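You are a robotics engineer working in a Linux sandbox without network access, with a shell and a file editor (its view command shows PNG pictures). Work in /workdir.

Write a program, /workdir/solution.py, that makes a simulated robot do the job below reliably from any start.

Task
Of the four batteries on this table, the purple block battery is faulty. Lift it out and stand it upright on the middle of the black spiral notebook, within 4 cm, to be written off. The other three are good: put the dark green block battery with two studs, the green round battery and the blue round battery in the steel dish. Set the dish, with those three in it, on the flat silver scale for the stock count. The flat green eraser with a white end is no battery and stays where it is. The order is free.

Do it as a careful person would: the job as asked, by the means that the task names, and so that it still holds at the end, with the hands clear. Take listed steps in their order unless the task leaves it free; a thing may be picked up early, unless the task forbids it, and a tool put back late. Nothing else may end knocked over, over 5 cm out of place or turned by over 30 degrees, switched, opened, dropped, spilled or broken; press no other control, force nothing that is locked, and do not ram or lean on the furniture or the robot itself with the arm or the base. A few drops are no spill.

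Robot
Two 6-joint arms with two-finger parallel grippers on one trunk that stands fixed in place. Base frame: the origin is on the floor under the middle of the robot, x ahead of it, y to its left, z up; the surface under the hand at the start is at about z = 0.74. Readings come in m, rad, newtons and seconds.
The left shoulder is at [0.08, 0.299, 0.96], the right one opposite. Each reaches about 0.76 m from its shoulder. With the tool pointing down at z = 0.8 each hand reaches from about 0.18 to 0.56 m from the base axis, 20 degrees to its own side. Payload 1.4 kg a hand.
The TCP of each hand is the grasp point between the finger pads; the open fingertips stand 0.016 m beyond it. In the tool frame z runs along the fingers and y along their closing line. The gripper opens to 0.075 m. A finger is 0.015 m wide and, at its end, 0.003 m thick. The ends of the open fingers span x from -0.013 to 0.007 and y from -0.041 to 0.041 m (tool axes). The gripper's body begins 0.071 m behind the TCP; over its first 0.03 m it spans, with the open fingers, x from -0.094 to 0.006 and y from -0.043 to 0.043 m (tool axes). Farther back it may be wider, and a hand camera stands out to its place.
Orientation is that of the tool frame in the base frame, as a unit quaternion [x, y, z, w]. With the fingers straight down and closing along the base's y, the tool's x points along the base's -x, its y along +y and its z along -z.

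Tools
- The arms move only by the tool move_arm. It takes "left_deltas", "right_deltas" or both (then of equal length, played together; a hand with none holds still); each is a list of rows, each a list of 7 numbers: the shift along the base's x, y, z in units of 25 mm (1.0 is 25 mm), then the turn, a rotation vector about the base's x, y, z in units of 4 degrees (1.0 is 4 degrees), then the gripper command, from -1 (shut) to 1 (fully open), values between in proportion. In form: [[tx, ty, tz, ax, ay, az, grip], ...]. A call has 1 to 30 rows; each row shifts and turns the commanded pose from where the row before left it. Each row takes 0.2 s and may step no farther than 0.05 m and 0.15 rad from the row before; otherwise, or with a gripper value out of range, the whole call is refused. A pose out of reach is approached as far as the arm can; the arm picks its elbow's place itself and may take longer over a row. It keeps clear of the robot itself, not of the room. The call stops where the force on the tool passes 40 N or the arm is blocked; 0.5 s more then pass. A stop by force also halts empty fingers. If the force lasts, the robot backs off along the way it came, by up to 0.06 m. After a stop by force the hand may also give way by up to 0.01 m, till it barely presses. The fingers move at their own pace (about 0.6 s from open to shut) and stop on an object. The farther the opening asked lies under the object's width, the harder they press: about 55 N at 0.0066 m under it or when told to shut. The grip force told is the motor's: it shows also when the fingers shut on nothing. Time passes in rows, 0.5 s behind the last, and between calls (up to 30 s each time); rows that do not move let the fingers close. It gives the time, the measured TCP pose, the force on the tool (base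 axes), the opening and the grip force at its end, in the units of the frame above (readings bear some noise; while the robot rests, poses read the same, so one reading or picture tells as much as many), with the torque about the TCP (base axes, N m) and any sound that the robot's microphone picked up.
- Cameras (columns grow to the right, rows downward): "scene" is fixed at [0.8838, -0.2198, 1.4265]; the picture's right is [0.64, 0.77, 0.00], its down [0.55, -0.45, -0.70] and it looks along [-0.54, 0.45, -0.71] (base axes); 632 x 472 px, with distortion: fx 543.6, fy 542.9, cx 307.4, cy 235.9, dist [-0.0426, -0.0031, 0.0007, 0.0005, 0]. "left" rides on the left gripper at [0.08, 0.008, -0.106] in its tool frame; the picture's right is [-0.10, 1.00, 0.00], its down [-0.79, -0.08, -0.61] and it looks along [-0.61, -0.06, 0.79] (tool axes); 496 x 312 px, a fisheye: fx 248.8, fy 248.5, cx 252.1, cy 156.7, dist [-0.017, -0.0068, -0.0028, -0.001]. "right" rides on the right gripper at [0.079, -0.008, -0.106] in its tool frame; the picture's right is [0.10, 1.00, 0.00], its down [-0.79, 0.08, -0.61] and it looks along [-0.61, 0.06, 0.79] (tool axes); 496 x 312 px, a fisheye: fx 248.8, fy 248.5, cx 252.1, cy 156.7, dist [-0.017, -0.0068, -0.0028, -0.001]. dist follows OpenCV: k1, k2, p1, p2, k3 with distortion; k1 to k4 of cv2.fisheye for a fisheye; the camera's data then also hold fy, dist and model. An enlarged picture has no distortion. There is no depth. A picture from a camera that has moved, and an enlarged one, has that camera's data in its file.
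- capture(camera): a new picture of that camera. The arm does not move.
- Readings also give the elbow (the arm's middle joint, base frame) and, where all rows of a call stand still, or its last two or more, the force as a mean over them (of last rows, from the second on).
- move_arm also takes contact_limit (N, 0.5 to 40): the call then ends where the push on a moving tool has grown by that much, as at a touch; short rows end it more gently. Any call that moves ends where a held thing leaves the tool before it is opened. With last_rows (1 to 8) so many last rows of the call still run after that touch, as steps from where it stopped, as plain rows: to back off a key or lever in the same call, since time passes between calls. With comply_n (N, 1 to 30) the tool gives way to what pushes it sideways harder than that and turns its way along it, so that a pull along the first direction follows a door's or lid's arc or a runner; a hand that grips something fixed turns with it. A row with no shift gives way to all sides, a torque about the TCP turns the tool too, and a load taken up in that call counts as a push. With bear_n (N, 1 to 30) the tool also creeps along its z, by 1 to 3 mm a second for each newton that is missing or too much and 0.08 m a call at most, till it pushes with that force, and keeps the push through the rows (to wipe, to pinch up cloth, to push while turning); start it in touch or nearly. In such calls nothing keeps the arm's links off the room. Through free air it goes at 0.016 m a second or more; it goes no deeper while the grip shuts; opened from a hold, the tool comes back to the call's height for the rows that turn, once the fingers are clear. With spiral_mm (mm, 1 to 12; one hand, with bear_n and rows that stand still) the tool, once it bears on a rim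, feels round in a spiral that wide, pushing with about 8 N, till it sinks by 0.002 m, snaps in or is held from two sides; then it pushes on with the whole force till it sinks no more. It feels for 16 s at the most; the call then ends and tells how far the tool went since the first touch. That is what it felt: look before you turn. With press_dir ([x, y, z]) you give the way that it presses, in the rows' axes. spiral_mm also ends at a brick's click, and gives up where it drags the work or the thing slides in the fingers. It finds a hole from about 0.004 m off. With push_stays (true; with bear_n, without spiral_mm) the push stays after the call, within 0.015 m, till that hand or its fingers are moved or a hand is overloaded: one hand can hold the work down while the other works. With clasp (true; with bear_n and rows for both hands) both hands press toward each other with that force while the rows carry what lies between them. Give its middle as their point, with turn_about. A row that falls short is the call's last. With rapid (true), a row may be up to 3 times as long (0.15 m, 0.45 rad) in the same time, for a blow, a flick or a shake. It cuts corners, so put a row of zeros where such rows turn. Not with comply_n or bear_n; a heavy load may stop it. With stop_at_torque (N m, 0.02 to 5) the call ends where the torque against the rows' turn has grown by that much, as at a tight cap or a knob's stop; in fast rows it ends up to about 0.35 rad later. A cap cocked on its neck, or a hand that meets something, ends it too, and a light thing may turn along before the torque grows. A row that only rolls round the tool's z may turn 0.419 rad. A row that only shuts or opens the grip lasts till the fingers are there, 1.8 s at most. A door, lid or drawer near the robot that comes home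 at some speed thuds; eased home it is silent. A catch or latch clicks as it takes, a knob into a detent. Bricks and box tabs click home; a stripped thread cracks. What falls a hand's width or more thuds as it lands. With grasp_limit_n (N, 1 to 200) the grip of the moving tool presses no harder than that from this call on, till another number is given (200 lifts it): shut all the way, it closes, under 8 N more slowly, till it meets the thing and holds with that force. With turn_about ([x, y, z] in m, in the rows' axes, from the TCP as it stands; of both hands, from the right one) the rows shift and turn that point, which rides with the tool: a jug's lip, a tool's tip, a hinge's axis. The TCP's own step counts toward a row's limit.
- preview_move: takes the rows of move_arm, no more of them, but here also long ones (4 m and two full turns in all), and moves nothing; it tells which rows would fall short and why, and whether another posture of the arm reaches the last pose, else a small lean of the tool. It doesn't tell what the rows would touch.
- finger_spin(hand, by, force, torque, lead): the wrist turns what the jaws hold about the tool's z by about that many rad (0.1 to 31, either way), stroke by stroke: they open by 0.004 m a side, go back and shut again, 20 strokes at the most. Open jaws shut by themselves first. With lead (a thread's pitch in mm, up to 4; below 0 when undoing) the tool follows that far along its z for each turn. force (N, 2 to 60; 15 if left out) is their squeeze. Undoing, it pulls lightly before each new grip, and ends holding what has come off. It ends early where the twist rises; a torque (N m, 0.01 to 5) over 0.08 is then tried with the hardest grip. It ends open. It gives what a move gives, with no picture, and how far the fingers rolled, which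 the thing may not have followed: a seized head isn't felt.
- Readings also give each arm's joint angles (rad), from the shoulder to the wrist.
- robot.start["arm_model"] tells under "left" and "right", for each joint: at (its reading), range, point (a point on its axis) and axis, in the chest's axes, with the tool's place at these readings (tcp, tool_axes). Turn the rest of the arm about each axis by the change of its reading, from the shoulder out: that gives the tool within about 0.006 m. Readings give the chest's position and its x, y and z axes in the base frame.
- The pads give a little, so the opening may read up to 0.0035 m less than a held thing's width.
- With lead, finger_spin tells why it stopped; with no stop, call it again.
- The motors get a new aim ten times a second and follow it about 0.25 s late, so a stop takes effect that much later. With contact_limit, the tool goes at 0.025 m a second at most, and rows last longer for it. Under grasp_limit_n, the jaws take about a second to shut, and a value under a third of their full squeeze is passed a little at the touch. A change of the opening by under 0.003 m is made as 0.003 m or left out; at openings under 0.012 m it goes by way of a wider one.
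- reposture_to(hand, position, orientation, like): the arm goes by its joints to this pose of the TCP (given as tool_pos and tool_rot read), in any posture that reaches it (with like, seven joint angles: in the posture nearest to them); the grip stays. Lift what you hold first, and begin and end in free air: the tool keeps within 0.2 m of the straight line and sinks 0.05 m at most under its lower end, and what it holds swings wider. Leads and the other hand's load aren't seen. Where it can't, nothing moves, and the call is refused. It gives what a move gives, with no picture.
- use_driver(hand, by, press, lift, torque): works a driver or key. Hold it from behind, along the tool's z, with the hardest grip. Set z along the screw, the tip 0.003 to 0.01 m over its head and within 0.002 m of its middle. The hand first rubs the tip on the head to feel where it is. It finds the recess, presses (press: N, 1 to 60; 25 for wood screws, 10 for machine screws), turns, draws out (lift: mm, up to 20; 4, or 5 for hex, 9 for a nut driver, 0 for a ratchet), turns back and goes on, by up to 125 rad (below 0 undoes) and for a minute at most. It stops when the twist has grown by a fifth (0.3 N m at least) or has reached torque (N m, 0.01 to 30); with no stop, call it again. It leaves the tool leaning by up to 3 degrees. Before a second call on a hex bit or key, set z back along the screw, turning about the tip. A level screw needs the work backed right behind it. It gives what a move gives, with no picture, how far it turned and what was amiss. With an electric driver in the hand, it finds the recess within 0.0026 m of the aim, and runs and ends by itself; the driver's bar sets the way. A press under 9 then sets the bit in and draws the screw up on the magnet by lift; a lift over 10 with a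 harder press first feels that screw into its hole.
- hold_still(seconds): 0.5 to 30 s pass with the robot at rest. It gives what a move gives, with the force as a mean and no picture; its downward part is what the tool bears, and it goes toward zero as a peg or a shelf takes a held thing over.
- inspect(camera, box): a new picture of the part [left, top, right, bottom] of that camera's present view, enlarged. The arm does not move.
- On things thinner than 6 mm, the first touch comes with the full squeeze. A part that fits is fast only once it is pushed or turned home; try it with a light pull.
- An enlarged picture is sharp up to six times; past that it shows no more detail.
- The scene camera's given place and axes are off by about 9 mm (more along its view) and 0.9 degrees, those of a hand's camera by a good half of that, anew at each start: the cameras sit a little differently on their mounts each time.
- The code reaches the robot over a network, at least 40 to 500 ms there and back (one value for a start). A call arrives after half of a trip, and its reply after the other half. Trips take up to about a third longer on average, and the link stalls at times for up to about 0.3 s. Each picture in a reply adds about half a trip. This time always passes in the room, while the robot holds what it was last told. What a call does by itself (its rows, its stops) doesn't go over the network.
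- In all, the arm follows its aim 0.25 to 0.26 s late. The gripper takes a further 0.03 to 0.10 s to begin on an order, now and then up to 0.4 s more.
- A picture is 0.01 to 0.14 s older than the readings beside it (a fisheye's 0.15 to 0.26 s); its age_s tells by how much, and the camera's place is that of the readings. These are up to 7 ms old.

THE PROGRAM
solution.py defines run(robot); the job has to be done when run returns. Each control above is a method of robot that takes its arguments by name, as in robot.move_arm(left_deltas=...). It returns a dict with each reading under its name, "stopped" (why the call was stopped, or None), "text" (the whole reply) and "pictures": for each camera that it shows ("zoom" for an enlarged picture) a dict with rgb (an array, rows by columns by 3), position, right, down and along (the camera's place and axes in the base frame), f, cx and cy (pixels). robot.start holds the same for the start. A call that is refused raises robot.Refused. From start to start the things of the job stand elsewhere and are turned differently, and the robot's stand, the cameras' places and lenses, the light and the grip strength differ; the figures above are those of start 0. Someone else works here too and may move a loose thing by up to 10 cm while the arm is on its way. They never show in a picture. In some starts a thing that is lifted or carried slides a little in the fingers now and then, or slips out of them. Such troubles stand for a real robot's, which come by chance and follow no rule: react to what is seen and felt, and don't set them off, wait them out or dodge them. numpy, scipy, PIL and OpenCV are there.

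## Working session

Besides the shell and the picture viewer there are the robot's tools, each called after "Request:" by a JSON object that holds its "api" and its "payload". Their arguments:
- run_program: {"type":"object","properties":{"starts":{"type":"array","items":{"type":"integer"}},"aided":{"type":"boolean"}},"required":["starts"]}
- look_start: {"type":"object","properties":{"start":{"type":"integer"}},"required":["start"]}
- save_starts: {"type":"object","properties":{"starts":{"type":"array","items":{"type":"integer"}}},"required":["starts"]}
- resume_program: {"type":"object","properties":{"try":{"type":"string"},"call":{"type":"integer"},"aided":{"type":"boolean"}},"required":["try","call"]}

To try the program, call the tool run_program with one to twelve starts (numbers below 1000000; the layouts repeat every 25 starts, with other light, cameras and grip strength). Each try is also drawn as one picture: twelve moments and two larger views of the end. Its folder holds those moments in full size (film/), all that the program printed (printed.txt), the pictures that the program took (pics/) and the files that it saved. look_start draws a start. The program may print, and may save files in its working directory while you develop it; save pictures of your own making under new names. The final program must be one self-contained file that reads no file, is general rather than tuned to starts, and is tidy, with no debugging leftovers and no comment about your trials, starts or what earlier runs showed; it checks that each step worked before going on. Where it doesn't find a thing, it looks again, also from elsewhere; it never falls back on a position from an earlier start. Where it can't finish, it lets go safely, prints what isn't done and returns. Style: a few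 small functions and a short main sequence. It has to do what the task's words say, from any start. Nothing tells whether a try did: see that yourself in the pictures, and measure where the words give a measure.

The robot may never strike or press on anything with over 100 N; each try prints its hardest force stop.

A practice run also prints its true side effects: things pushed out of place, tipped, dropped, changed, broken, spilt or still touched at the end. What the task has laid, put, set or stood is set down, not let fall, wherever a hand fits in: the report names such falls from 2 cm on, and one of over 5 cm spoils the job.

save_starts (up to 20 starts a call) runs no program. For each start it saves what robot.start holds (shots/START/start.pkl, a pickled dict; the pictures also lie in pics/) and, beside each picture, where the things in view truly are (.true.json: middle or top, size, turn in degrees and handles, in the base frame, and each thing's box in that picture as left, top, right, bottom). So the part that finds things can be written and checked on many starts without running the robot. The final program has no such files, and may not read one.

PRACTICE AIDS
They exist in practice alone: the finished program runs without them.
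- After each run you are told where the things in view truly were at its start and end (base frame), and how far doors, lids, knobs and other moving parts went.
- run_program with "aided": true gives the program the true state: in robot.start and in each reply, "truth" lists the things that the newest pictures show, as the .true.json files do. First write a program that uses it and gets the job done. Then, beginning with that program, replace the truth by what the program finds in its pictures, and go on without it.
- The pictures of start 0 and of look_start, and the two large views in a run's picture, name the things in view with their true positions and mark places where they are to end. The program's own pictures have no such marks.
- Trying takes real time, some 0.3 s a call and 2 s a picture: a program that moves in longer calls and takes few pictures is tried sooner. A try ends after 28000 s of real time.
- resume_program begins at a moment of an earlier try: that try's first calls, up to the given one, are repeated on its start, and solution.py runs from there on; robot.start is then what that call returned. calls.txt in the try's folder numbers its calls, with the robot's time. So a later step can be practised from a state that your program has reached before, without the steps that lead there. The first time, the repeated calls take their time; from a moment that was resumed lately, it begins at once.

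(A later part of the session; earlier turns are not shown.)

Request:
{"api": "run_program", "payload": {"starts": [0,2,3], "aided": true}}

```text
start 0: the program ran to its end; ended at 417 s after 301 calls; force stops 0; side effects: scale was pushed out of place; picture: runs/006_start0/film.png
truly, at the start (base frame, m): purple nine volt battery middle [0.462, 0.253, 0.764], turned -7.0 degrees; notebook middle [0.5, 0.481, 0.746], turned 11.0 degrees; green nine volt battery middle [0.293, 0.202, 0.764], turned 11.0 degrees; steel parts dish middle [0.585, 0.214, 0.761], turned 91.0 degrees; aa battery middle [0.39, 0.315, 0.747], turned -119.0 degrees; aa battery middle [0.383, 0.12, 0.747], turned 127.0 degrees; bench scale pan top [0.548, 0.038, 0.758], turned -90.0 degrees; eraser middle [0.35, 0.018, 0.746], turned -90.0 degrees; bench scale tare button middle [0.444, -0.017, 0.759], slid to -0.0 (shut 0.0, open 0.002); bench scale middle [0.53, 0.038, 0.749], turned -90.0 degrees
truly, at the end (base frame, m): purple nine volt battery middle [0.504, 0.483, 0.777], turned 15.0 degrees; notebook middle [0.5, 0.481, 0.746], turned 11.0 degrees; green nine volt battery middle [0.431, -0.24, 0.796], turned 125.0 degrees; steel parts dish middle [0.433, -0.209, 0.779], turned 24.0 degrees; aa battery middle [0.404, -0.233, 0.779], turned 125.0 degrees; aa battery middle [0.482, -0.202, 0.779], turned 96.0 degrees; bench scale pan top [0.426, -0.224, 0.758], turned -110.0 degrees; eraser middle [0.35, 0.018, 0.746], turned -90.0 degrees; bench scale tare button middle [0.309, -0.24, 0.759], slid to -0.0 (shut 0.0, open 0.002)
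truly, parts that move: bench scale tare button slides from 0 (shut) to 2 (open) mm: -0 at the start, -0 to -0 on the way, -0 at the end; far swivel chair seat turns from 0 (shut) to 360 (open) degrees: 0 at the start, 0 to 0 on the way, 0 at the end
0.389, -0.1383, 0.8121] F[-0.8, 1.1, 1.3] gap 0.0220  
  #285 r n=4 d=[ 0.   0.  51.4] g=-0.41 -> t=401.2 [0.3867, -0.141, 0.8536] F[-1.4, -0.3, -2.6] gap 0.0220  
  #286 r n=22 d=[-347.4 -418.2   86.4] g=-0.41 -> t=406.4 [0.0397, -0.5573, 0.9451] F[0.8, -4.7, 2.2] gap 0.0220  
  #287 capture {'camera': 'scene'}
  #288 inspect {'camera': 'scene', 'box': [177, 241, 252, 316]}
  #289 inspect {'camera': 'scene', 'box': [24, 343, 112, 432]}
  #290 inspect {'camera': 'scene', 'box': [71, 362, 162, 454]}
  #291 inspect {'camera': 'scene', 'box': [438, 166, 503, 231]}
  seen by scene
      eraser [0.3493 0.0256 0.7459] yaw 90 m 1.00
      purple block battery [0.5066 0.4772 0.7747] yaw 16 m 0.95
      blue round battery [ 0.4673 -0.1999  0.7629] yaw 96 m 0.95
      green block battery [ 0.4149 -0.2428  0.7782] yaw 124 m 0.59
  #292 l n=12 d=[ 295.1 -139.8   30.6] g=1.00 -> t=411.9 [0.336, 0.4151, 0.9834] F[-4.7, -0.5, -2.8] gap 0.0750  
  #293 capture {'camera': 'left'}
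  #294 inspect {'camera': 'left', 'box': [0, 0, 117, 117]}
  #295 inspect {'camera': 'left', 'box': [224, 122, 292, 191]}
  seen by left
      purple block battery [0.4911 0.4736 0.7731] yaw 16 m 0.99
      eraser [0.3388 0.0105 0.7489] yaw 90 m 0.85
  #296 l n=8 d=[  10.5 -203.8   -2.8] g=1.00 -> t=415.0 [0.3459, 0.2115, 0.9792] F[-3.8, 0.7, -0.9] gap 0.0750  
  #297 capture {'camera': 'left'}
  #298 inspect {'camera': 'left', 'box': [104, 56, 187, 139]}
  #299 inspect {'camera': 'left', 'box': [44, 155, 105, 216]}
  #300 inspect {'camera': 'left', 'box': [74, 166, 133, 225]}
  #301 inspect {'camera': 'left', 'box': [392, 50, 479, 138]}
  seen by left
      blue round battery [ 0.4752 -0.2156  0.7696] yaw 97 m 0.99
      eraser [0.3366 0.0222 0.7464] yaw 90 m 0.96
      purple block battery [0.4916 0.4828 0.7698] yaw 17 m 0.93
      green block battery [ 0.4217 -0.2554  0.7891] yaw 124 m 0.71
SURVEY offset {'left': array([-0.0086, -0.0058,  0.0052]), 'right': array([-0.0089, -0.0209, -0.0135])}
      blue round battery [ 0.4718 -0.2256  0.7711] yaw 98 m 1.00
      eraser [0.3493 0.0256 0.7459] yaw 90 m 1.00
      purple block battery [0.5066 0.4772 0.7747] yaw 16 m 0.95
      green block battery [ 0.4213 -0.2661  0.7744] yaw 115 m 1.00
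      notebook [0.5077 0.4742 0.7459] yaw 11 m 0.38
      scale [ 0.4033 -0.2202  0.7468] yaw -20 m 0.67
      dish [ 0.4246 -0.2304  0.7687] yaw 0 m 0.45
      green round battery [ 0.3896 -0.2556  0.7693] yaw -60 m 1.00
The job is done.
real time 465 s, cpu 32 s

start 2: the program ran to its end; ended at 396 s after 255 calls; force stops 0; side effects: scale was pushed out of place; picture: runs/006_start2/film.png
truly, at the start (base frame, m): purple nine volt battery middle [0.371, -0.044, 0.764], turned 93.0 degrees; notebook middle [0.443, 0.302, 0.746], turned 125.0 degrees; green nine volt battery middle [0.365, -0.103, 0.764], turned -16.0 degrees; steel parts dish middle [0.514, -0.058, 0.761], turned 68.0 degrees; aa battery middle [0.366, 0.007, 0.747], turned -137.0 degrees; aa battery middle [0.277, -0.121, 0.747], turned -79.0 degrees; bench scale pan top [0.518, -0.26, 0.758], turned -90.0 degrees; bench scale tare button middle [0.414, -0.315, 0.759], slid to -0.0 (shut 0.0, open 0.002); eraser middle [0.32, -0.28, 0.746], turned -90.0 degrees; bench scale middle [0.5, -0.26, 0.749], turned -90.0 degrees
truly, at the end (base frame, m): purple nine volt battery middle [0.438, 0.304, 0.777], turned 171.0 degrees; notebook middle [0.443, 0.302, 0.746], turned 125.0 degrees; green nine volt battery middle [0.508, -0.387, 0.796], turned -176.0 degrees; steel parts dish middle [0.491, -0.372, 0.779], turned -3.0 degrees; aa battery middle [0.539, -0.367, 0.779], turned 97.0 degrees; aa battery middle [0.494, -0.339, 0.779], turned 59.0 degrees; bench scale pan top [0.499, -0.376, 0.758], turned -85.0 degrees; bench scale tare button middle [0.4, -0.439, 0.759], slid to -0.0 (shut 0.0, open 0.002); eraser middle [0.32, -0.28, 0.746], turned -90.0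 degrees
truly, parts that move: bench scale tare button slides from 0 (shut) to 2 (open) mm: -0 at the start, -0 to -0 on the way, -0 at the end
4625 -0.3747  0.7488] yaw 5 m 0.63 was [ 0.4625 -0.3747  0.7488] -> dish [ 0.4805 -0.3732  0.7788] yaw -30 m 0.09
  #243 r n=4 d=[1.5 0.9 2.6] g=-1.00 -> t=379.1 [0.4445, -0.3239, 0.8312] F[2.3, -0.9, -5.8] gap 0.0026  
  #244 r n=1 d=[ 0.2 -0.4  0.2] g=-1.00 -> t=379.9 [0.4476, -0.3239, 0.8326] F[4.4, -0.2, -4.8] gap 0.0026  
  #245 r n=17 d=[  0.    0.  -65.5] g=-1.00 6-> t=382.4 [0.4493, -0.3228, 0.8148] F[0.0, 0.0, 0.3] gap 0.0024 stopped in row 9 (right hand): the force on the tool changed by as much as was asked; the commanded pose now lies on the row's line, as far along as the tool got 
  #246 r n=12 d=[  0.    0.  -47.7] g=-1.00 12-> t=384.4 [0.449, -0.3226, 0.8134] F[0.0, 0.1, 1.5] gap 0.0026 stopped in row 7 (right hand): the force on the tool changed by as much as was asked; the commanded pose now lies on the row's line, as far along as the tool got 
  #247 r n=2 d=[0. 0. 0.] g=-0.45 -> t=385.6 [0.4492, -0.3227, 0.813] F[-2.5, 0.8, 0.7] gap 0.0206  
  #248 r n=3 d=[ 0.   0.  44.2] g=-0.45 -> t=386.9 [0.4468, -0.3234, 0.8499] F[1.2, 0.1, -2.1] gap 0.0206  
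  #249 r n=28 d=[-407.4 -235.8   90.1] g=-0.45 -> t=393.2 [0.0405, -0.5616, 0.944] F[0.8, -1.3, -0.6] gap 0.0206  
  #250 capture {'camera': 'scene'}
  #251 inspect {'camera': 'scene', 'box': [113, 233, 178, 299]}
  #252 inspect {'camera': 'scene', 'box': [40, 320, 115, 395]}
  #253 inspect {'camera': 'scene', 'box': [59, 338, 136, 414]}
  #254 inspect {'camera': 'scene', 'box': [77, 310, 150, 384]}
  #255 inspect {'camera': 'scene', 'box': [425, 202, 487, 264]}
  seen by scene
      blue round battery [ 0.4789 -0.3316  0.778 ] yaw 58 m 1.00
      eraser [ 0.3022 -0.2662  0.746 ] yaw 89 m 1.00
      green round battery [ 0.5208 -0.3597  0.7779] yaw 97 m 0.99
      purple block battery [0.4252 0.3045 0.774 ] yaw -11 m 0.98
      green block battery [ 0.4912 -0.3838  0.7931] yaw 7 m 0.79
SURVEY offset {'left': array([-0.0066,  0.026 , -0.0007]), 'right': array([-0.0256, -0.0135, -0.0072])}
      blue round battery [ 0.4651 -0.3312  0.7805] yaw 69 m 1.00
      eraser [ 0.3022 -0.2662  0.746 ] yaw 89 m 1.00
      green round battery [ 0.4983 -0.3645  0.8366] yaw -71 m 1.00
      purple block battery [0.4252 0.3045 0.774 ] yaw -11 m 0.98
      green block battery [ 0.4652 -0.3786  0.8946] yaw -161 m 1.00
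      notebook [0.4302 0.3046 0.7452] yaw 125 m 0.43
      scale [ 0.4611 -0.3757  0.7474] yaw 5 m 0.76
      dish [ 0.4723 -0.3715  0.7777] yaw 0 m 0.48
The job is done.
real time 411 s, cpu 36 s

start 3: the program ran to its end; ended at 451 s after 283 calls; force stops 0; side effects: none; picture: runs/006_start3/film.png
truly, at the start (base frame, m): purple nine volt battery middle [0.273, -0.145, 0.764], turned 53.0 degrees; notebook middle [0.391, 0.113, 0.746], turned -84.0 degrees; green nine volt battery middle [0.291, -0.188, 0.764], turned -161.0 degrees; steel parts dish middle [0.505, -0.114, 0.761], turned 81.0 degrees; aa battery middle [0.356, -0.051, 0.747], turned 126.0 degrees; aa battery middle [0.369, -0.25, 0.747], turned 68.0 degrees; bench scale pan top [0.548, -0.353, 0.758], turned -90.0 degrees; eraser middle [0.35, -0.373, 0.746], turned -90.0 degrees; bench scale tare button middle [0.444, -0.408, 0.759], slid to -0.0 (shut 0.0, open 0.002); bench scale middle [0.53, -0.353, 0.749], turned -90.0 degrees
truly, at the end (base frame, m): purple nine volt battery middle [0.438, 0.115, 0.766], turned -6.0 degrees; notebook middle [0.391, 0.113, 0.746], turned -84.0 degrees; green nine volt battery middle [0.587, -0.391, 0.796], turned 34.0 degrees; steel parts dish middle [0.554, -0.362, 0.779], turned 19.0 degrees; aa battery middle [0.592, -0.327, 0.779], turned -46.0 degrees; aa battery middle [0.579, -0.351, 0.779], turned -59.0 degrees; bench scale pan top [0.548, -0.353, 0.758], turned -90.0 degrees; eraser middle [0.35, -0.373, 0.746], turned -90.0 degrees
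truly, parts that move: bench scale tare button slides from 0 (shut) to 2 (open) mm: -0 at the start, -0 to -0 on the way, -0 at the end
11, 0.8291] F[-1.0, -0.3, -4.7] gap 0.0049  
  #273 r n=18 d=[  0.    0.  -69.7] g=-1.00 6-> t=434.0 [0.486, -0.3736, 0.8052] F[0.6, -0.2, -0.4] gap 0.0049 stopped in row 11 (right hand): the force on the tool changed by as much as was asked; the commanded pose now lies on the row's line, as far along as the tool got 
  #274 r n=12 d=[  0.    0.  -45.8] g=-1.00 12-> t=436.6 [0.485, -0.3771, 0.7982] F[1.3, -1.1, 1.3] gap 0.0049 stopped in row 9 (right hand): the force on the tool changed by as much as was asked; the commanded pose now lies on the row's line, as far along as the tool got 
  #275 r n=10 d=[  0.    0.  -38.8] g=-1.00 12-> t=438.8 [0.4852, -0.3773, 0.7985] F[-0.2, -0.1, 1.5] gap 0.0049 stopped in row 7 (right hand): the force on the tool changed by as much as was asked; the commanded pose now lies on the row's line, as far along as the tool got 
  #276 r n=2 d=[0. 0. 0.] g=-0.39 -> t=440.6 [0.4855, -0.3777, 0.7985] F[-0.2, 0.1, 0.2] gap 0.0227  
  #277 r n=4 d=[ 0.  0. 50.] g=-0.39 -> t=442.2 [0.4815, -0.3755, 0.8378] F[-0.7, 0.6, -2.9] gap 0.0227  
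  #278 r n=19 d=[-442.  -183.6  102.2] g=-0.39 -> t=446.9 [0.0422, -0.5623, 0.9468] F[1.1, -3.6, 0.9] gap 0.0227  
  #279 capture {'camera': 'scene'}
  #280 inspect {'camera': 'scene', 'box': [171, 254, 225, 308]}
  #281 inspect {'camera': 'scene', 'box': [237, 334, 297, 395]}
  #282 inspect {'camera': 'scene', 'box': [206, 346, 267, 407]}
  #283 inspect {'camera': 'scene', 'box': [371, 176, 420, 226]}
  seen by scene
      eraser [ 0.3295 -0.3393  0.7463] yaw 90 m 1.00
      blue round battery [ 0.5647 -0.3354  0.7796] yaw 120 m 0.98
      green round battery [ 0.5784 -0.3112  0.7796] yaw -47 m 0.97
      purple block battery [0.4198 0.1471 0.7647] yaw -14 m 0.96 LYING z=[ 1.  -0.2  0. ]
      green block battery [ 0.5702 -0.3722  0.7948] yaw 31 m 0.66
SURVEY offset {'left': array([-0.0194,  0.0367,  0.0009]), 'right': array([-0.02  ,  0.0223,  0.0015])}
      eraser [ 0.3295 -0.3393  0.7463] yaw 90 m 1.00
      blue round battery [ 0.5123 -0.3411  0.7802] yaw -80 m 1.00
      green round battery [ 0.553  -0.3288  0.7811] yaw -55 m 1.00
      purple block battery [0.4198 0.1471 0.7647] yaw -14 m 0.96 LYING z=[ 1.  -0.2  0. ]
      green block battery [ 0.5885 -0.3809  0.781 ] yaw 47 m 1.00
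      notebook [0.3747 0.1408 0.7453] yaw -84 m 0.66
      scale [ 0.5111 -0.3334  0.7497] yaw -1 m 0.58
      dish [ 0.5368 -0.3447  0.7794] yaw 0 m 0.38
Not done: purple block battery
real time 435 s, cpu 33 s
```

```bash
cd /workdir; ls; ls runs src dev; wc -l src/*.py
```

```text
dev
pics
runs
shots
solution.py
src
start0
dev:
beam.py
build.sh
camerr.py
colours.py
common.py
ed.py
exphead.py
hook.py
meas.py
meas2.py
park.py
rl.py
sheet.py
sheet0.png
sheet1.png
sheet2.png
sheet2.py
sheeth.png
sol.py
t_big.py
t_plan.py
t_zoom.py
v.png

runs:
003_start0
004_start8
005_start0
006_start0
006_start2
006_start3

src:
a_things.py
b_seeing.py
c_planning.py
d_arms.py
e_finding.py
f_job.py
  108 src/a_things.py
  209 src/b_seeing.py
  211 src/c_planning.py
   97 src/d_arms.py
   91 src/e_finding.py
  208 src/f_job.py
  924 total
```

```bash
cd /workdir; cat src/a_things.py src/b_seeing.py
```

```text
"""Stands the faulty battery on the notebook, puts the good ones in the dish and the dish on the scale.

The scene camera makes a map of the table. Before every grip and every set-down the hand's own camera
corrects that map; heights are found by touch. After every step the table is surveyed again, and
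whatever is not as it should be is done anew.
"""
from dataclasses import dataclass, replace
from itertools import islice, product

import cv2
import numpy as np
from numpy.linalg import norm
from scipy.ndimage import map_coordinates
from scipy.spatial.transform import Rotation

# ---------------------------------------------------------------- the things

PURPLE, GREEN_BLOCK = "purple block battery", "green block battery"
GREEN_CELL, BLUE_CELL, ERASER = "green round battery", "blue round battery", "eraser"
NOTEBOOK, DISH, SCALE = "notebook", "dish", "scale"
BLOCKS, CELLS, GOOD = (PURPLE, GREEN_BLOCK), (BLUE_CELL, GREEN_CELL), (BLUE_CELL, GREEN_CELL, GREEN_BLOCK)
GOAL = {PURPLE: NOTEBOOK, BLUE_CELL: DISH, GREEN_CELL: DISH, GREEN_BLOCK: DISH, DISH: SCALE}
COLOUR = {PURPLE: "purple", BLUE_CELL: "blue", GREEN_CELL: "green", GREEN_BLOCK: "green", ERASER: "green"}

# Half sizes of the part that is looked for, and what studs, caps or a white end add to it.
HALF = {**dict.fromkeys(BLOCKS, (0.0128, 0.0084, 0.0225)), **dict.fromkeys(CELLS, (0.019, 0.0071, 0.0071)),
        ERASER: (0.0192, 0.011, 0.006), NOTEBOOK: (0.076, 0.105, 0.0065), SCALE: (0.11, 0.085, 0.009),
        DISH: (0.074, 0.074, 0.021)}
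EXTRA = {**dict.fromkeys(BLOCKS, (0, 0, 0.003)), **dict.fromkeys(CELLS, (0.012, 0, 0)),
         ERASER: (0.023, 0, 0), NOTEBOOK: (0.004, 0, 0), SCALE: (0, 0, 0), DISH: (0.001, 0.001, 0)}
DISH_INNER, DISH_SLOPE, DISH_BOTTOM = 0.0645, 0.25, 0.014  # inner radius at half height, flare, floor's height
PAN_SHIFT = 0.018  # the scale's pan lies this far from its middle, away from the display
TABLE = 0.74
UP = np.array([0.0, 0.0, 1.0])


class Setback(Exception):
    """A step did not go as planned and has to be taken up again."""


def turn(axis, angle):
    """The rotation matrix, or matrices, about an axis."""
    return Rotation.from_rotvec(np.multiply.outer(angle, axis)).as_matrix()


def ring(count):
    """Unit vectors all round in the level plane."""
    return turn(UP, np.arange(count) * 2 * np.pi / count)[:, :, 0]


@dataclass
class Thing:
    name: str
    pos: np.ndarray
    rot: np.ndarray
    match: float = 1.0

    @property
    def bulk(self):
        return np.add(HALF[self.name], EXTRA[self.name])

    @property
    def top(self):
        return self.pos[2] + abs(self.rot[2]) @ self.bulk

    @property
    def bottom(self):
        return self.pos[2] - abs(self.rot[2]) @ HALF[self.name]

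    @property
    def surface(self):
        """The height at which something rests on, or in, this thing."""
        return self.bottom + DISH_BOTTOM if self.name == DISH else self.top

    @property
    def middle(self):
        """The place on that surface where a load belongs."""
        shift = PAN_SHIFT * self.rot[:, 0] if self.name == SCALE else 0
        return np.append((self.pos + shift)[:2], self.surface)

    def covers(self, point):
        local = ((point - self.pos) @ self.rot)[:2]
        return norm(local) < HALF[DISH][0] if self.name == DISH else all(abs(local) < HALF[self.name][:2])

    def distance(self, points, hollow):
        """How far points are from the thing or from the room under it; below 0 inside."""
        local = (np.maximum(points, [-np.inf, -np.inf, self.pos[2]]) - self.pos) @ self.rot
        if self.name != DISH:
            return box_distance(abs(local) - self.bulk)
        radius = norm(local[..., :2], axis=-1)
        inner = hollow * (DISH_INNER + DISH_SLOPE * np.minimum(local[..., 2], HALF[DISH][2]))
        sideways = np.maximum(inner - radius, radius - self.bulk[0])
        return box_distance(np.stack([sideways, local[..., 2] - self.bulk[2]], -1))


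def box_distance(excess):
    return norm(np.maximum(excess, 0), axis=-1) + np.minimum(excess.max(-1), 0)


def resting_turns(name):
    """The ways a thing can rest on a level surface."""
    lying = [turn([1, 0, 0], np.pi / 2), turn([0, 1, 0], np.pi / 2)] if name in BLOCKS else []
    return [np.eye(3)] + lying


def apart(a, b):
    return norm((a - b)[:2])


# ---------------------------------------------------------------- seeing

WOOD = np.array([220.0, 184.0, 126.0])  # pictures are balanced so that the table has this colour
WORK_MIDDLE, WORK_REACH = np.array([0.48, 0.04, TABLE]), np.array([0.32, 0.66])
FINGERTIP, TIP_SPACING = np.array([0.005, 0.0, 0.015]), 0.078


class View:
    """One picture with its camera's geometry and its balanced colours."""

    def __init__(self, picture, gains=1.0, shift=0.0):
        self.picture = picture
        self.origin = np.add(picture["position"], shift)
        self.axes = np.array([picture["right"], picture["down"], picture["along"]])
        self.focal = np.array([picture["f"], picture.get("fy", picture["f"])])
        self.centre = np.array([picture["cx"], picture["cy"]])
        self.size = np.array(picture["rgb"].shape[1::-1])
        self.fisheye = picture.get("model") == "fisheye"
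        self.dist = np.array(picture.get("dist", [0.0] * 5), float)
        rgb = cv2.GaussianBlur(picture["rgb"].astype(np.float32), (0, 0), 0.8) * gains
        red, green, blue = np.log(rgb + 6).transpose(2, 0, 1)
        self.red, self.blue, self.light = red - green, blue - green, green - np.log(WOOD[1] + 6)

    def project(self, points):
        local = (points - self.origin) @ self.axes.T
        flat = local[..., :2] / np.maximum(local[..., 2:], 1e-3)
        r2, k = (flat ** 2).sum(-1, keepdims=True) + 1e-12, self.dist
        if self.fisheye:
            angle = np.arctan(np.sqrt(r2))
            flat = flat * angle * np.polyval([*k[::-1], 1], angle ** 2) / np.sqrt(r2)
        else:
            r2, skew = np.minimum(r2, 2), k[[3, 2]]
            flat = flat * (np.polyval([k[4], k[1], k[0], 1], r2) + 2 * (flat @ skew)[..., None]) + r2 * skew
        return flat * self.focal + self.centre

    def ray(self, pixel):
        undistort = cv2.fisheye.undistortPoints if self.fisheye else cv2.undistortPoints
        flat = undistort(((pixel - self.centre) / self.focal).reshape(1, 1, 2), np.eye(3), self.dist)
        return np.append(flat, 1) @ self.axes

    def at_height(self, ray, z):
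        return self.origin + ray * (z - self.origin[2]) / ray[2]

    def pixel_size(self, point):
        return (point - self.origin) @ self.axes[2] / self.focal[0]

    def sample(self, image, points, outside=np.nan):
        pixels = np.moveaxis(self.project(points), -1, 0)[::-1]
        return map_coordinates(image, pixels, order=1, cval=outside)

    def shows(self, point, margin):
        pixel, margin = self.project(point), margin / self.pixel_size(point)
        return all(pixel > margin) and all(pixel < self.size - margin)

    def hide(self, bodies):
        """Blanks out convex bodies, each given by its points."""
        hidden = np.zeros(self.red.shape, np.uint8)
        for points in bodies:
            cv2.fillConvexPoly(hidden, cv2.convexHull(self.project(points).astype(np.int32)), 1)
        self.red[cv2.dilate(hidden, np.ones((11, 11))) > 0] = np.nan

    def mask(self, colour):
        red, blue = self.red, self.blue
        mask = {"green": (red + 0.46 * blue < -0.2) & (blue < -0.05) & (red + blue < -0.34),
                "blue": (red < -0.05) & (blue > 0.08) & (blue - red > 0.3),
                "purple": (red > 0.12) & (red + blue > 0.25) & (red - blue < 0.5)}[colour]
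        return mask.astype(np.uint8)


def white_balance(picture):
    """The gains that give the table in this picture its known colour."""
    view = View(picture)
    grid = np.stack(np.meshgrid(np.linspace(0.25, 0.7, 40), np.linspace(-0.5, 0.5, 60), [TABLE]), -1)
    colours = np.stack([view.sample(picture["rgb"][..., k], grid, 0).ravel() for k in range(3)], 1).astype(float)
    wood = (colours[:, 0] > 1.18 * colours[:, 2]) & (colours[:, 1] > 80)
    return WOOD / np.median(colours[wood], 0) if wood.any() else np.ones(3)


def mount_error(view, brightest, pos, rot):
    """How far a hand's camera sits from its stated place (tool axes), told by the open fingertips."""
    rays = []
    for side in (-0.5, 0.5):
        left, top = view.project(pos + rot @ (FINGERTIP + [0, side * TIP_SPACING, 0])).astype(int) - 24
        patch = cv2.resize(brightest[top:top + 56, left:left + 48], None, fx=4, fy=4, interpolation=cv2.INTER_CUBIC)
        dark = patch < np.mean(np.percentile(patch, [2, 50]))
        _, labels = cv2.connectedComponents(dark.astype(np.uint8))
        rows, columns = np.nonzero(labels == 1 + np.bincount(labels[-1], minlength=2)[1:].argmax())
        if not len(rows):
            return None
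        apex = np.array([columns[rows < rows.min() + 8].mean(), rows.min()])
        rays.append(view.ray((apex + 0.5) / 4 - 0.5 + [left, top]) @ rot)
    ranges, misfit, *_ = np.linalg.lstsq(np.c_[-rays[0], rays[1]], [0, TIP_SPACING, 0], rcond=None)
    error = FINGERTIP - ranges @ rays / 2 - (view.origin - pos) @ rot
    return error if misfit.sum() < 0.0015 ** 2 and norm(error) < 0.02 else None


def edge_distances(mask, bridge):
    """Each pixel's distance from the rim of the mask's patches, their lettering filled in up to `bridge` pixels."""
    disc = cv2.getStructuringElement(cv2.MORPH_ELLIPSE, (int(np.clip(bridge, 3, 31)) | 1,) * 2)
    mask = cv2.morphologyEx(cv2.morphologyEx(mask, cv2.MORPH_OPEN, np.ones((3, 3))), cv2.MORPH_CLOSE, disc)
    cv2.drawContours(mask, cv2.findContours(mask, cv2.RETR_EXTERNAL, cv2.CHAIN_APPROX_NONE)[0], -1, 1, -1)
    outside, inside = (cv2.distanceTransform(m, cv2.DIST_L2, 5) for m in (1 - mask, mask))
    return np.clip(np.where(mask, 0.5 - inside, outside - 0.5), -200, 200)


def perimeter(is_round):
    """Points all round a unit circle or square in the level plane, and the outward normals there."""
    normals = ring(48)
    edge = normals if is_round else normals / abs(normals).max(1, keepdims=True)
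    return edge, normals if is_round else np.trunc(edge * 1.001)


def silhouette(view, name, pos, rot, count=64):
    """Evenly spaced points on the outline of a thing's coloured part: a whole block, or the near side of a sleeve."""
    if name in BLOCKS:
        points = np.array(list(product((-1, 1), repeat=3))) * HALF[name] @ rot.T + pos
        points = points[cv2.convexHull(view.project(points).astype(np.float32), returnPoints=False).ravel()]
    else:
        edge, normals = (np.roll(values, 1, 1) for values in perimeter(name in CELLS))
        facing_us = normals @ ((view.origin - pos) @ rot) / norm(view.origin - pos)
        shown = facing_us > min(0.25 * (name in CELLS), facing_us.max() / 2)  # glossy flanks mirror the table
        shown |= (name == ERASER) & (abs(normals).sum(1) > 1) & (np.roll(shown, 1) | np.roll(shown, -1))
        end = np.roll(edge, -facing_us.argmin(), 0)[np.roll(shown, -facing_us.argmin())]
        points = np.vstack([end + [1, 0, 0], end[::-1] - [1, 0, 0]]) * HALF[name] @ rot.T + pos
    points = np.vstack([points, points[:1]])
    run = np.append(0, np.cumsum(norm(np.diff(view.project(points), axis=0), axis=1)))
    return np.stack([np.interp(np.arange(count) * run[-1] / count, run, c) for c in points.T], 1)


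def fit_small(view, distances, guess, give):
    """Moves a small thing till its outline lies on the colour's edge; give: doubt in height and tilt."""
    scale = view.pixel_size(guess.pos)
    stiffness = 1 / np.array([1, 1, give[0], give[1], give[1], 100]) ** 2
    state, nudge = np.zeros(6), np.repeat([0.0003, 0.015], 3)
    for soft in np.geomspace(0.005, 0.0006, 14):
        rot = turn(state[3:] * [1, 1, 0], 1.0) @ turn(UP, state[5]) @ guess.rot
        arms = silhouette(view, guess.name, guess.pos + state[:3], rot) - guess.pos - state[:3]
        moves = [0 * arms] + [0 * arms + e for e in np.eye(3) * nudge[0]]
        moves += [np.cross(e, arms) for e in np.eye(3) * nudge[3]]
        values = view.sample(distances, guess.pos + state[:3] + arms + moves, 200) * scale
        slopes = np.clip(values[1:] - values[0], -0.001, 0.001) / nudge[:, None]
        weighted = slopes / (1 + (values[0] / soft) ** 2) / (2 * soft) ** 2
        normal = weighted @ slopes.T + np.diag(stiffness + 1 / (25 * nudge) ** 2)
        state -= np.linalg.solve(normal, weighted @ values[0] + stiffness * state)
    match = np.mean(1 / (1 + (values[0] / 0.0012) ** 4))
    return Thing(guess.name, guess.pos + state[:3], turn(UP, state[5]) @ guess.rot, match)


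def studs_first(view, block):
    """A lying block with its own z toward the studs, as far as the end that faces the camera tells."""
    toward = (view.origin - block.pos) / norm(view.origin - block.pos) @ block.rot[:, 2]
    if abs(block.rot[2, 2]) > 0.5 or abs(toward) < 0.25:
        return block
    face = np.array(list(product(np.linspace(-0.009, 0.009, 13), (-0.002, 0, 0.002), [np.sign(toward) * 0.0245])))
    plain = view.sample(view.mask(COLOUR[block.name]).astype(float), block.pos + face @ block.rot.T, 1).mean()
    return block if (plain < 0.75) == (toward > 0) else replace(block, rot=block.rot * [-1, 1, -1])


def outline_match(view, name, poses, band):
    """For poses (place, tilt, turn) of a big thing: the share of its outline that parts grey from wood."""
    (edge, normals), half = perimeter(name == DISH), np.array(HALF[name])
    rot = Rotation.from_rotvec(poses[:, 3:] * [1, 1, 0]).as_matrix() @ turn(UP, poses[:, 5])

    def read(image, outward, rise):
        local = (edge + rise * UP) * half + outward * normals
        return view.sample(image, local @ rot.transpose(0, 2, 1) + poses[:, None, :3])

    grey = np.clip((0.44 - view.red + view.blue) / 0.24, 0, 1)
    inside, outside = read(grey, -band, 1), read(grey, band, 1)
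    if name == DISH:
        step = abs(read(view.light, -band, 1) - read(view.light, band, 1))
        return np.nan_to_num(inside * np.maximum(1 - outside, 0.6 * np.minimum(step / 0.3, 1))).mean(1)
    dark = np.clip((-0.35 - read(view.light, -band - 0.008, 1)) / 0.5, 0, 1)
    shade = 0.4 + 0.6 * (dark if name == NOTEBOOK else 1 - dark)
    return np.nan_to_num(inside * shade * (1 - np.fmin(outside, read(grey, band, -1)))).mean(1)


def fit_big(view, name, around, reach, give):
    """Searches for the notebook, the dish or the scale, ever more finely round the best poses so far."""
    random = np.random.default_rng(0)
    count = int(np.prod(reach) * 2e5) + 4000
    span = np.array([*reach, 1.5 * give[0], 0, 0, 0 if name == DISH else np.pi])
    poses = np.append(around, [0, 0, 0]) + random.uniform(-1, 1, (count, 6)) * span
    poses = poses[view.sample(view.red - view.blue, poses[:, :3] + HALF[name] * UP) < 0.35]
    if not len(poses):
        return Thing(name, around, np.eye(3), 0.0)
    for band in np.geomspace(0.014, 0.0015, 9):
        match = outline_match(view, name, poses, band)
        doubt = ((poses[:, 2:5] - [around[2], 0, 0]) / [give[0], give[1], give[1]]) ** 2
        best = np.argsort(0.003 * doubt.sum(1) - match)[:25]
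        found, quality = poses[best[:8]], match[best[0]]
        spread = np.minimum(band * np.array([0.5, 0.5, 0.8, 8, 8, 6]), [1, 1, give[0], give[1], give[1], span[5]])
        poses = np.repeat(poses[best], 40, 0) + random.normal(size=(40 * len(best), 6)) * spread
    pose = found[norm(found[:, :2] - found[0, :2], axis=1) < 0.005].mean(0)
    return Thing(name, pose[:3], turn(UP, found[0, 5]), quality)


def facing(view, scale, before):
    """The scale with its own x pointing away from the pale green display."""
    if before is not None and abs(before.rot[:, 0] @ scale.rot[:, 0]) > 0.9:
        right_way = before.rot[:, 0] @ scale.rot[:, 0] > 0
    else:
        strip = np.array(list(product(np.linspace(0.075, 0.095, 5), np.linspace(-0.04, 0.04, 17), [HALF[SCALE][2]])))
        front, back = (np.nanmean(view.sample(view.red + view.blue, scale.pos + strip * [end, 1, 1] @ scale.rot.T))
                       for end in (-1, 1))
        right_way = not front > back
    return scale if right_way else replace(scale, rot=scale.rot * [-1, -1, 1])
```

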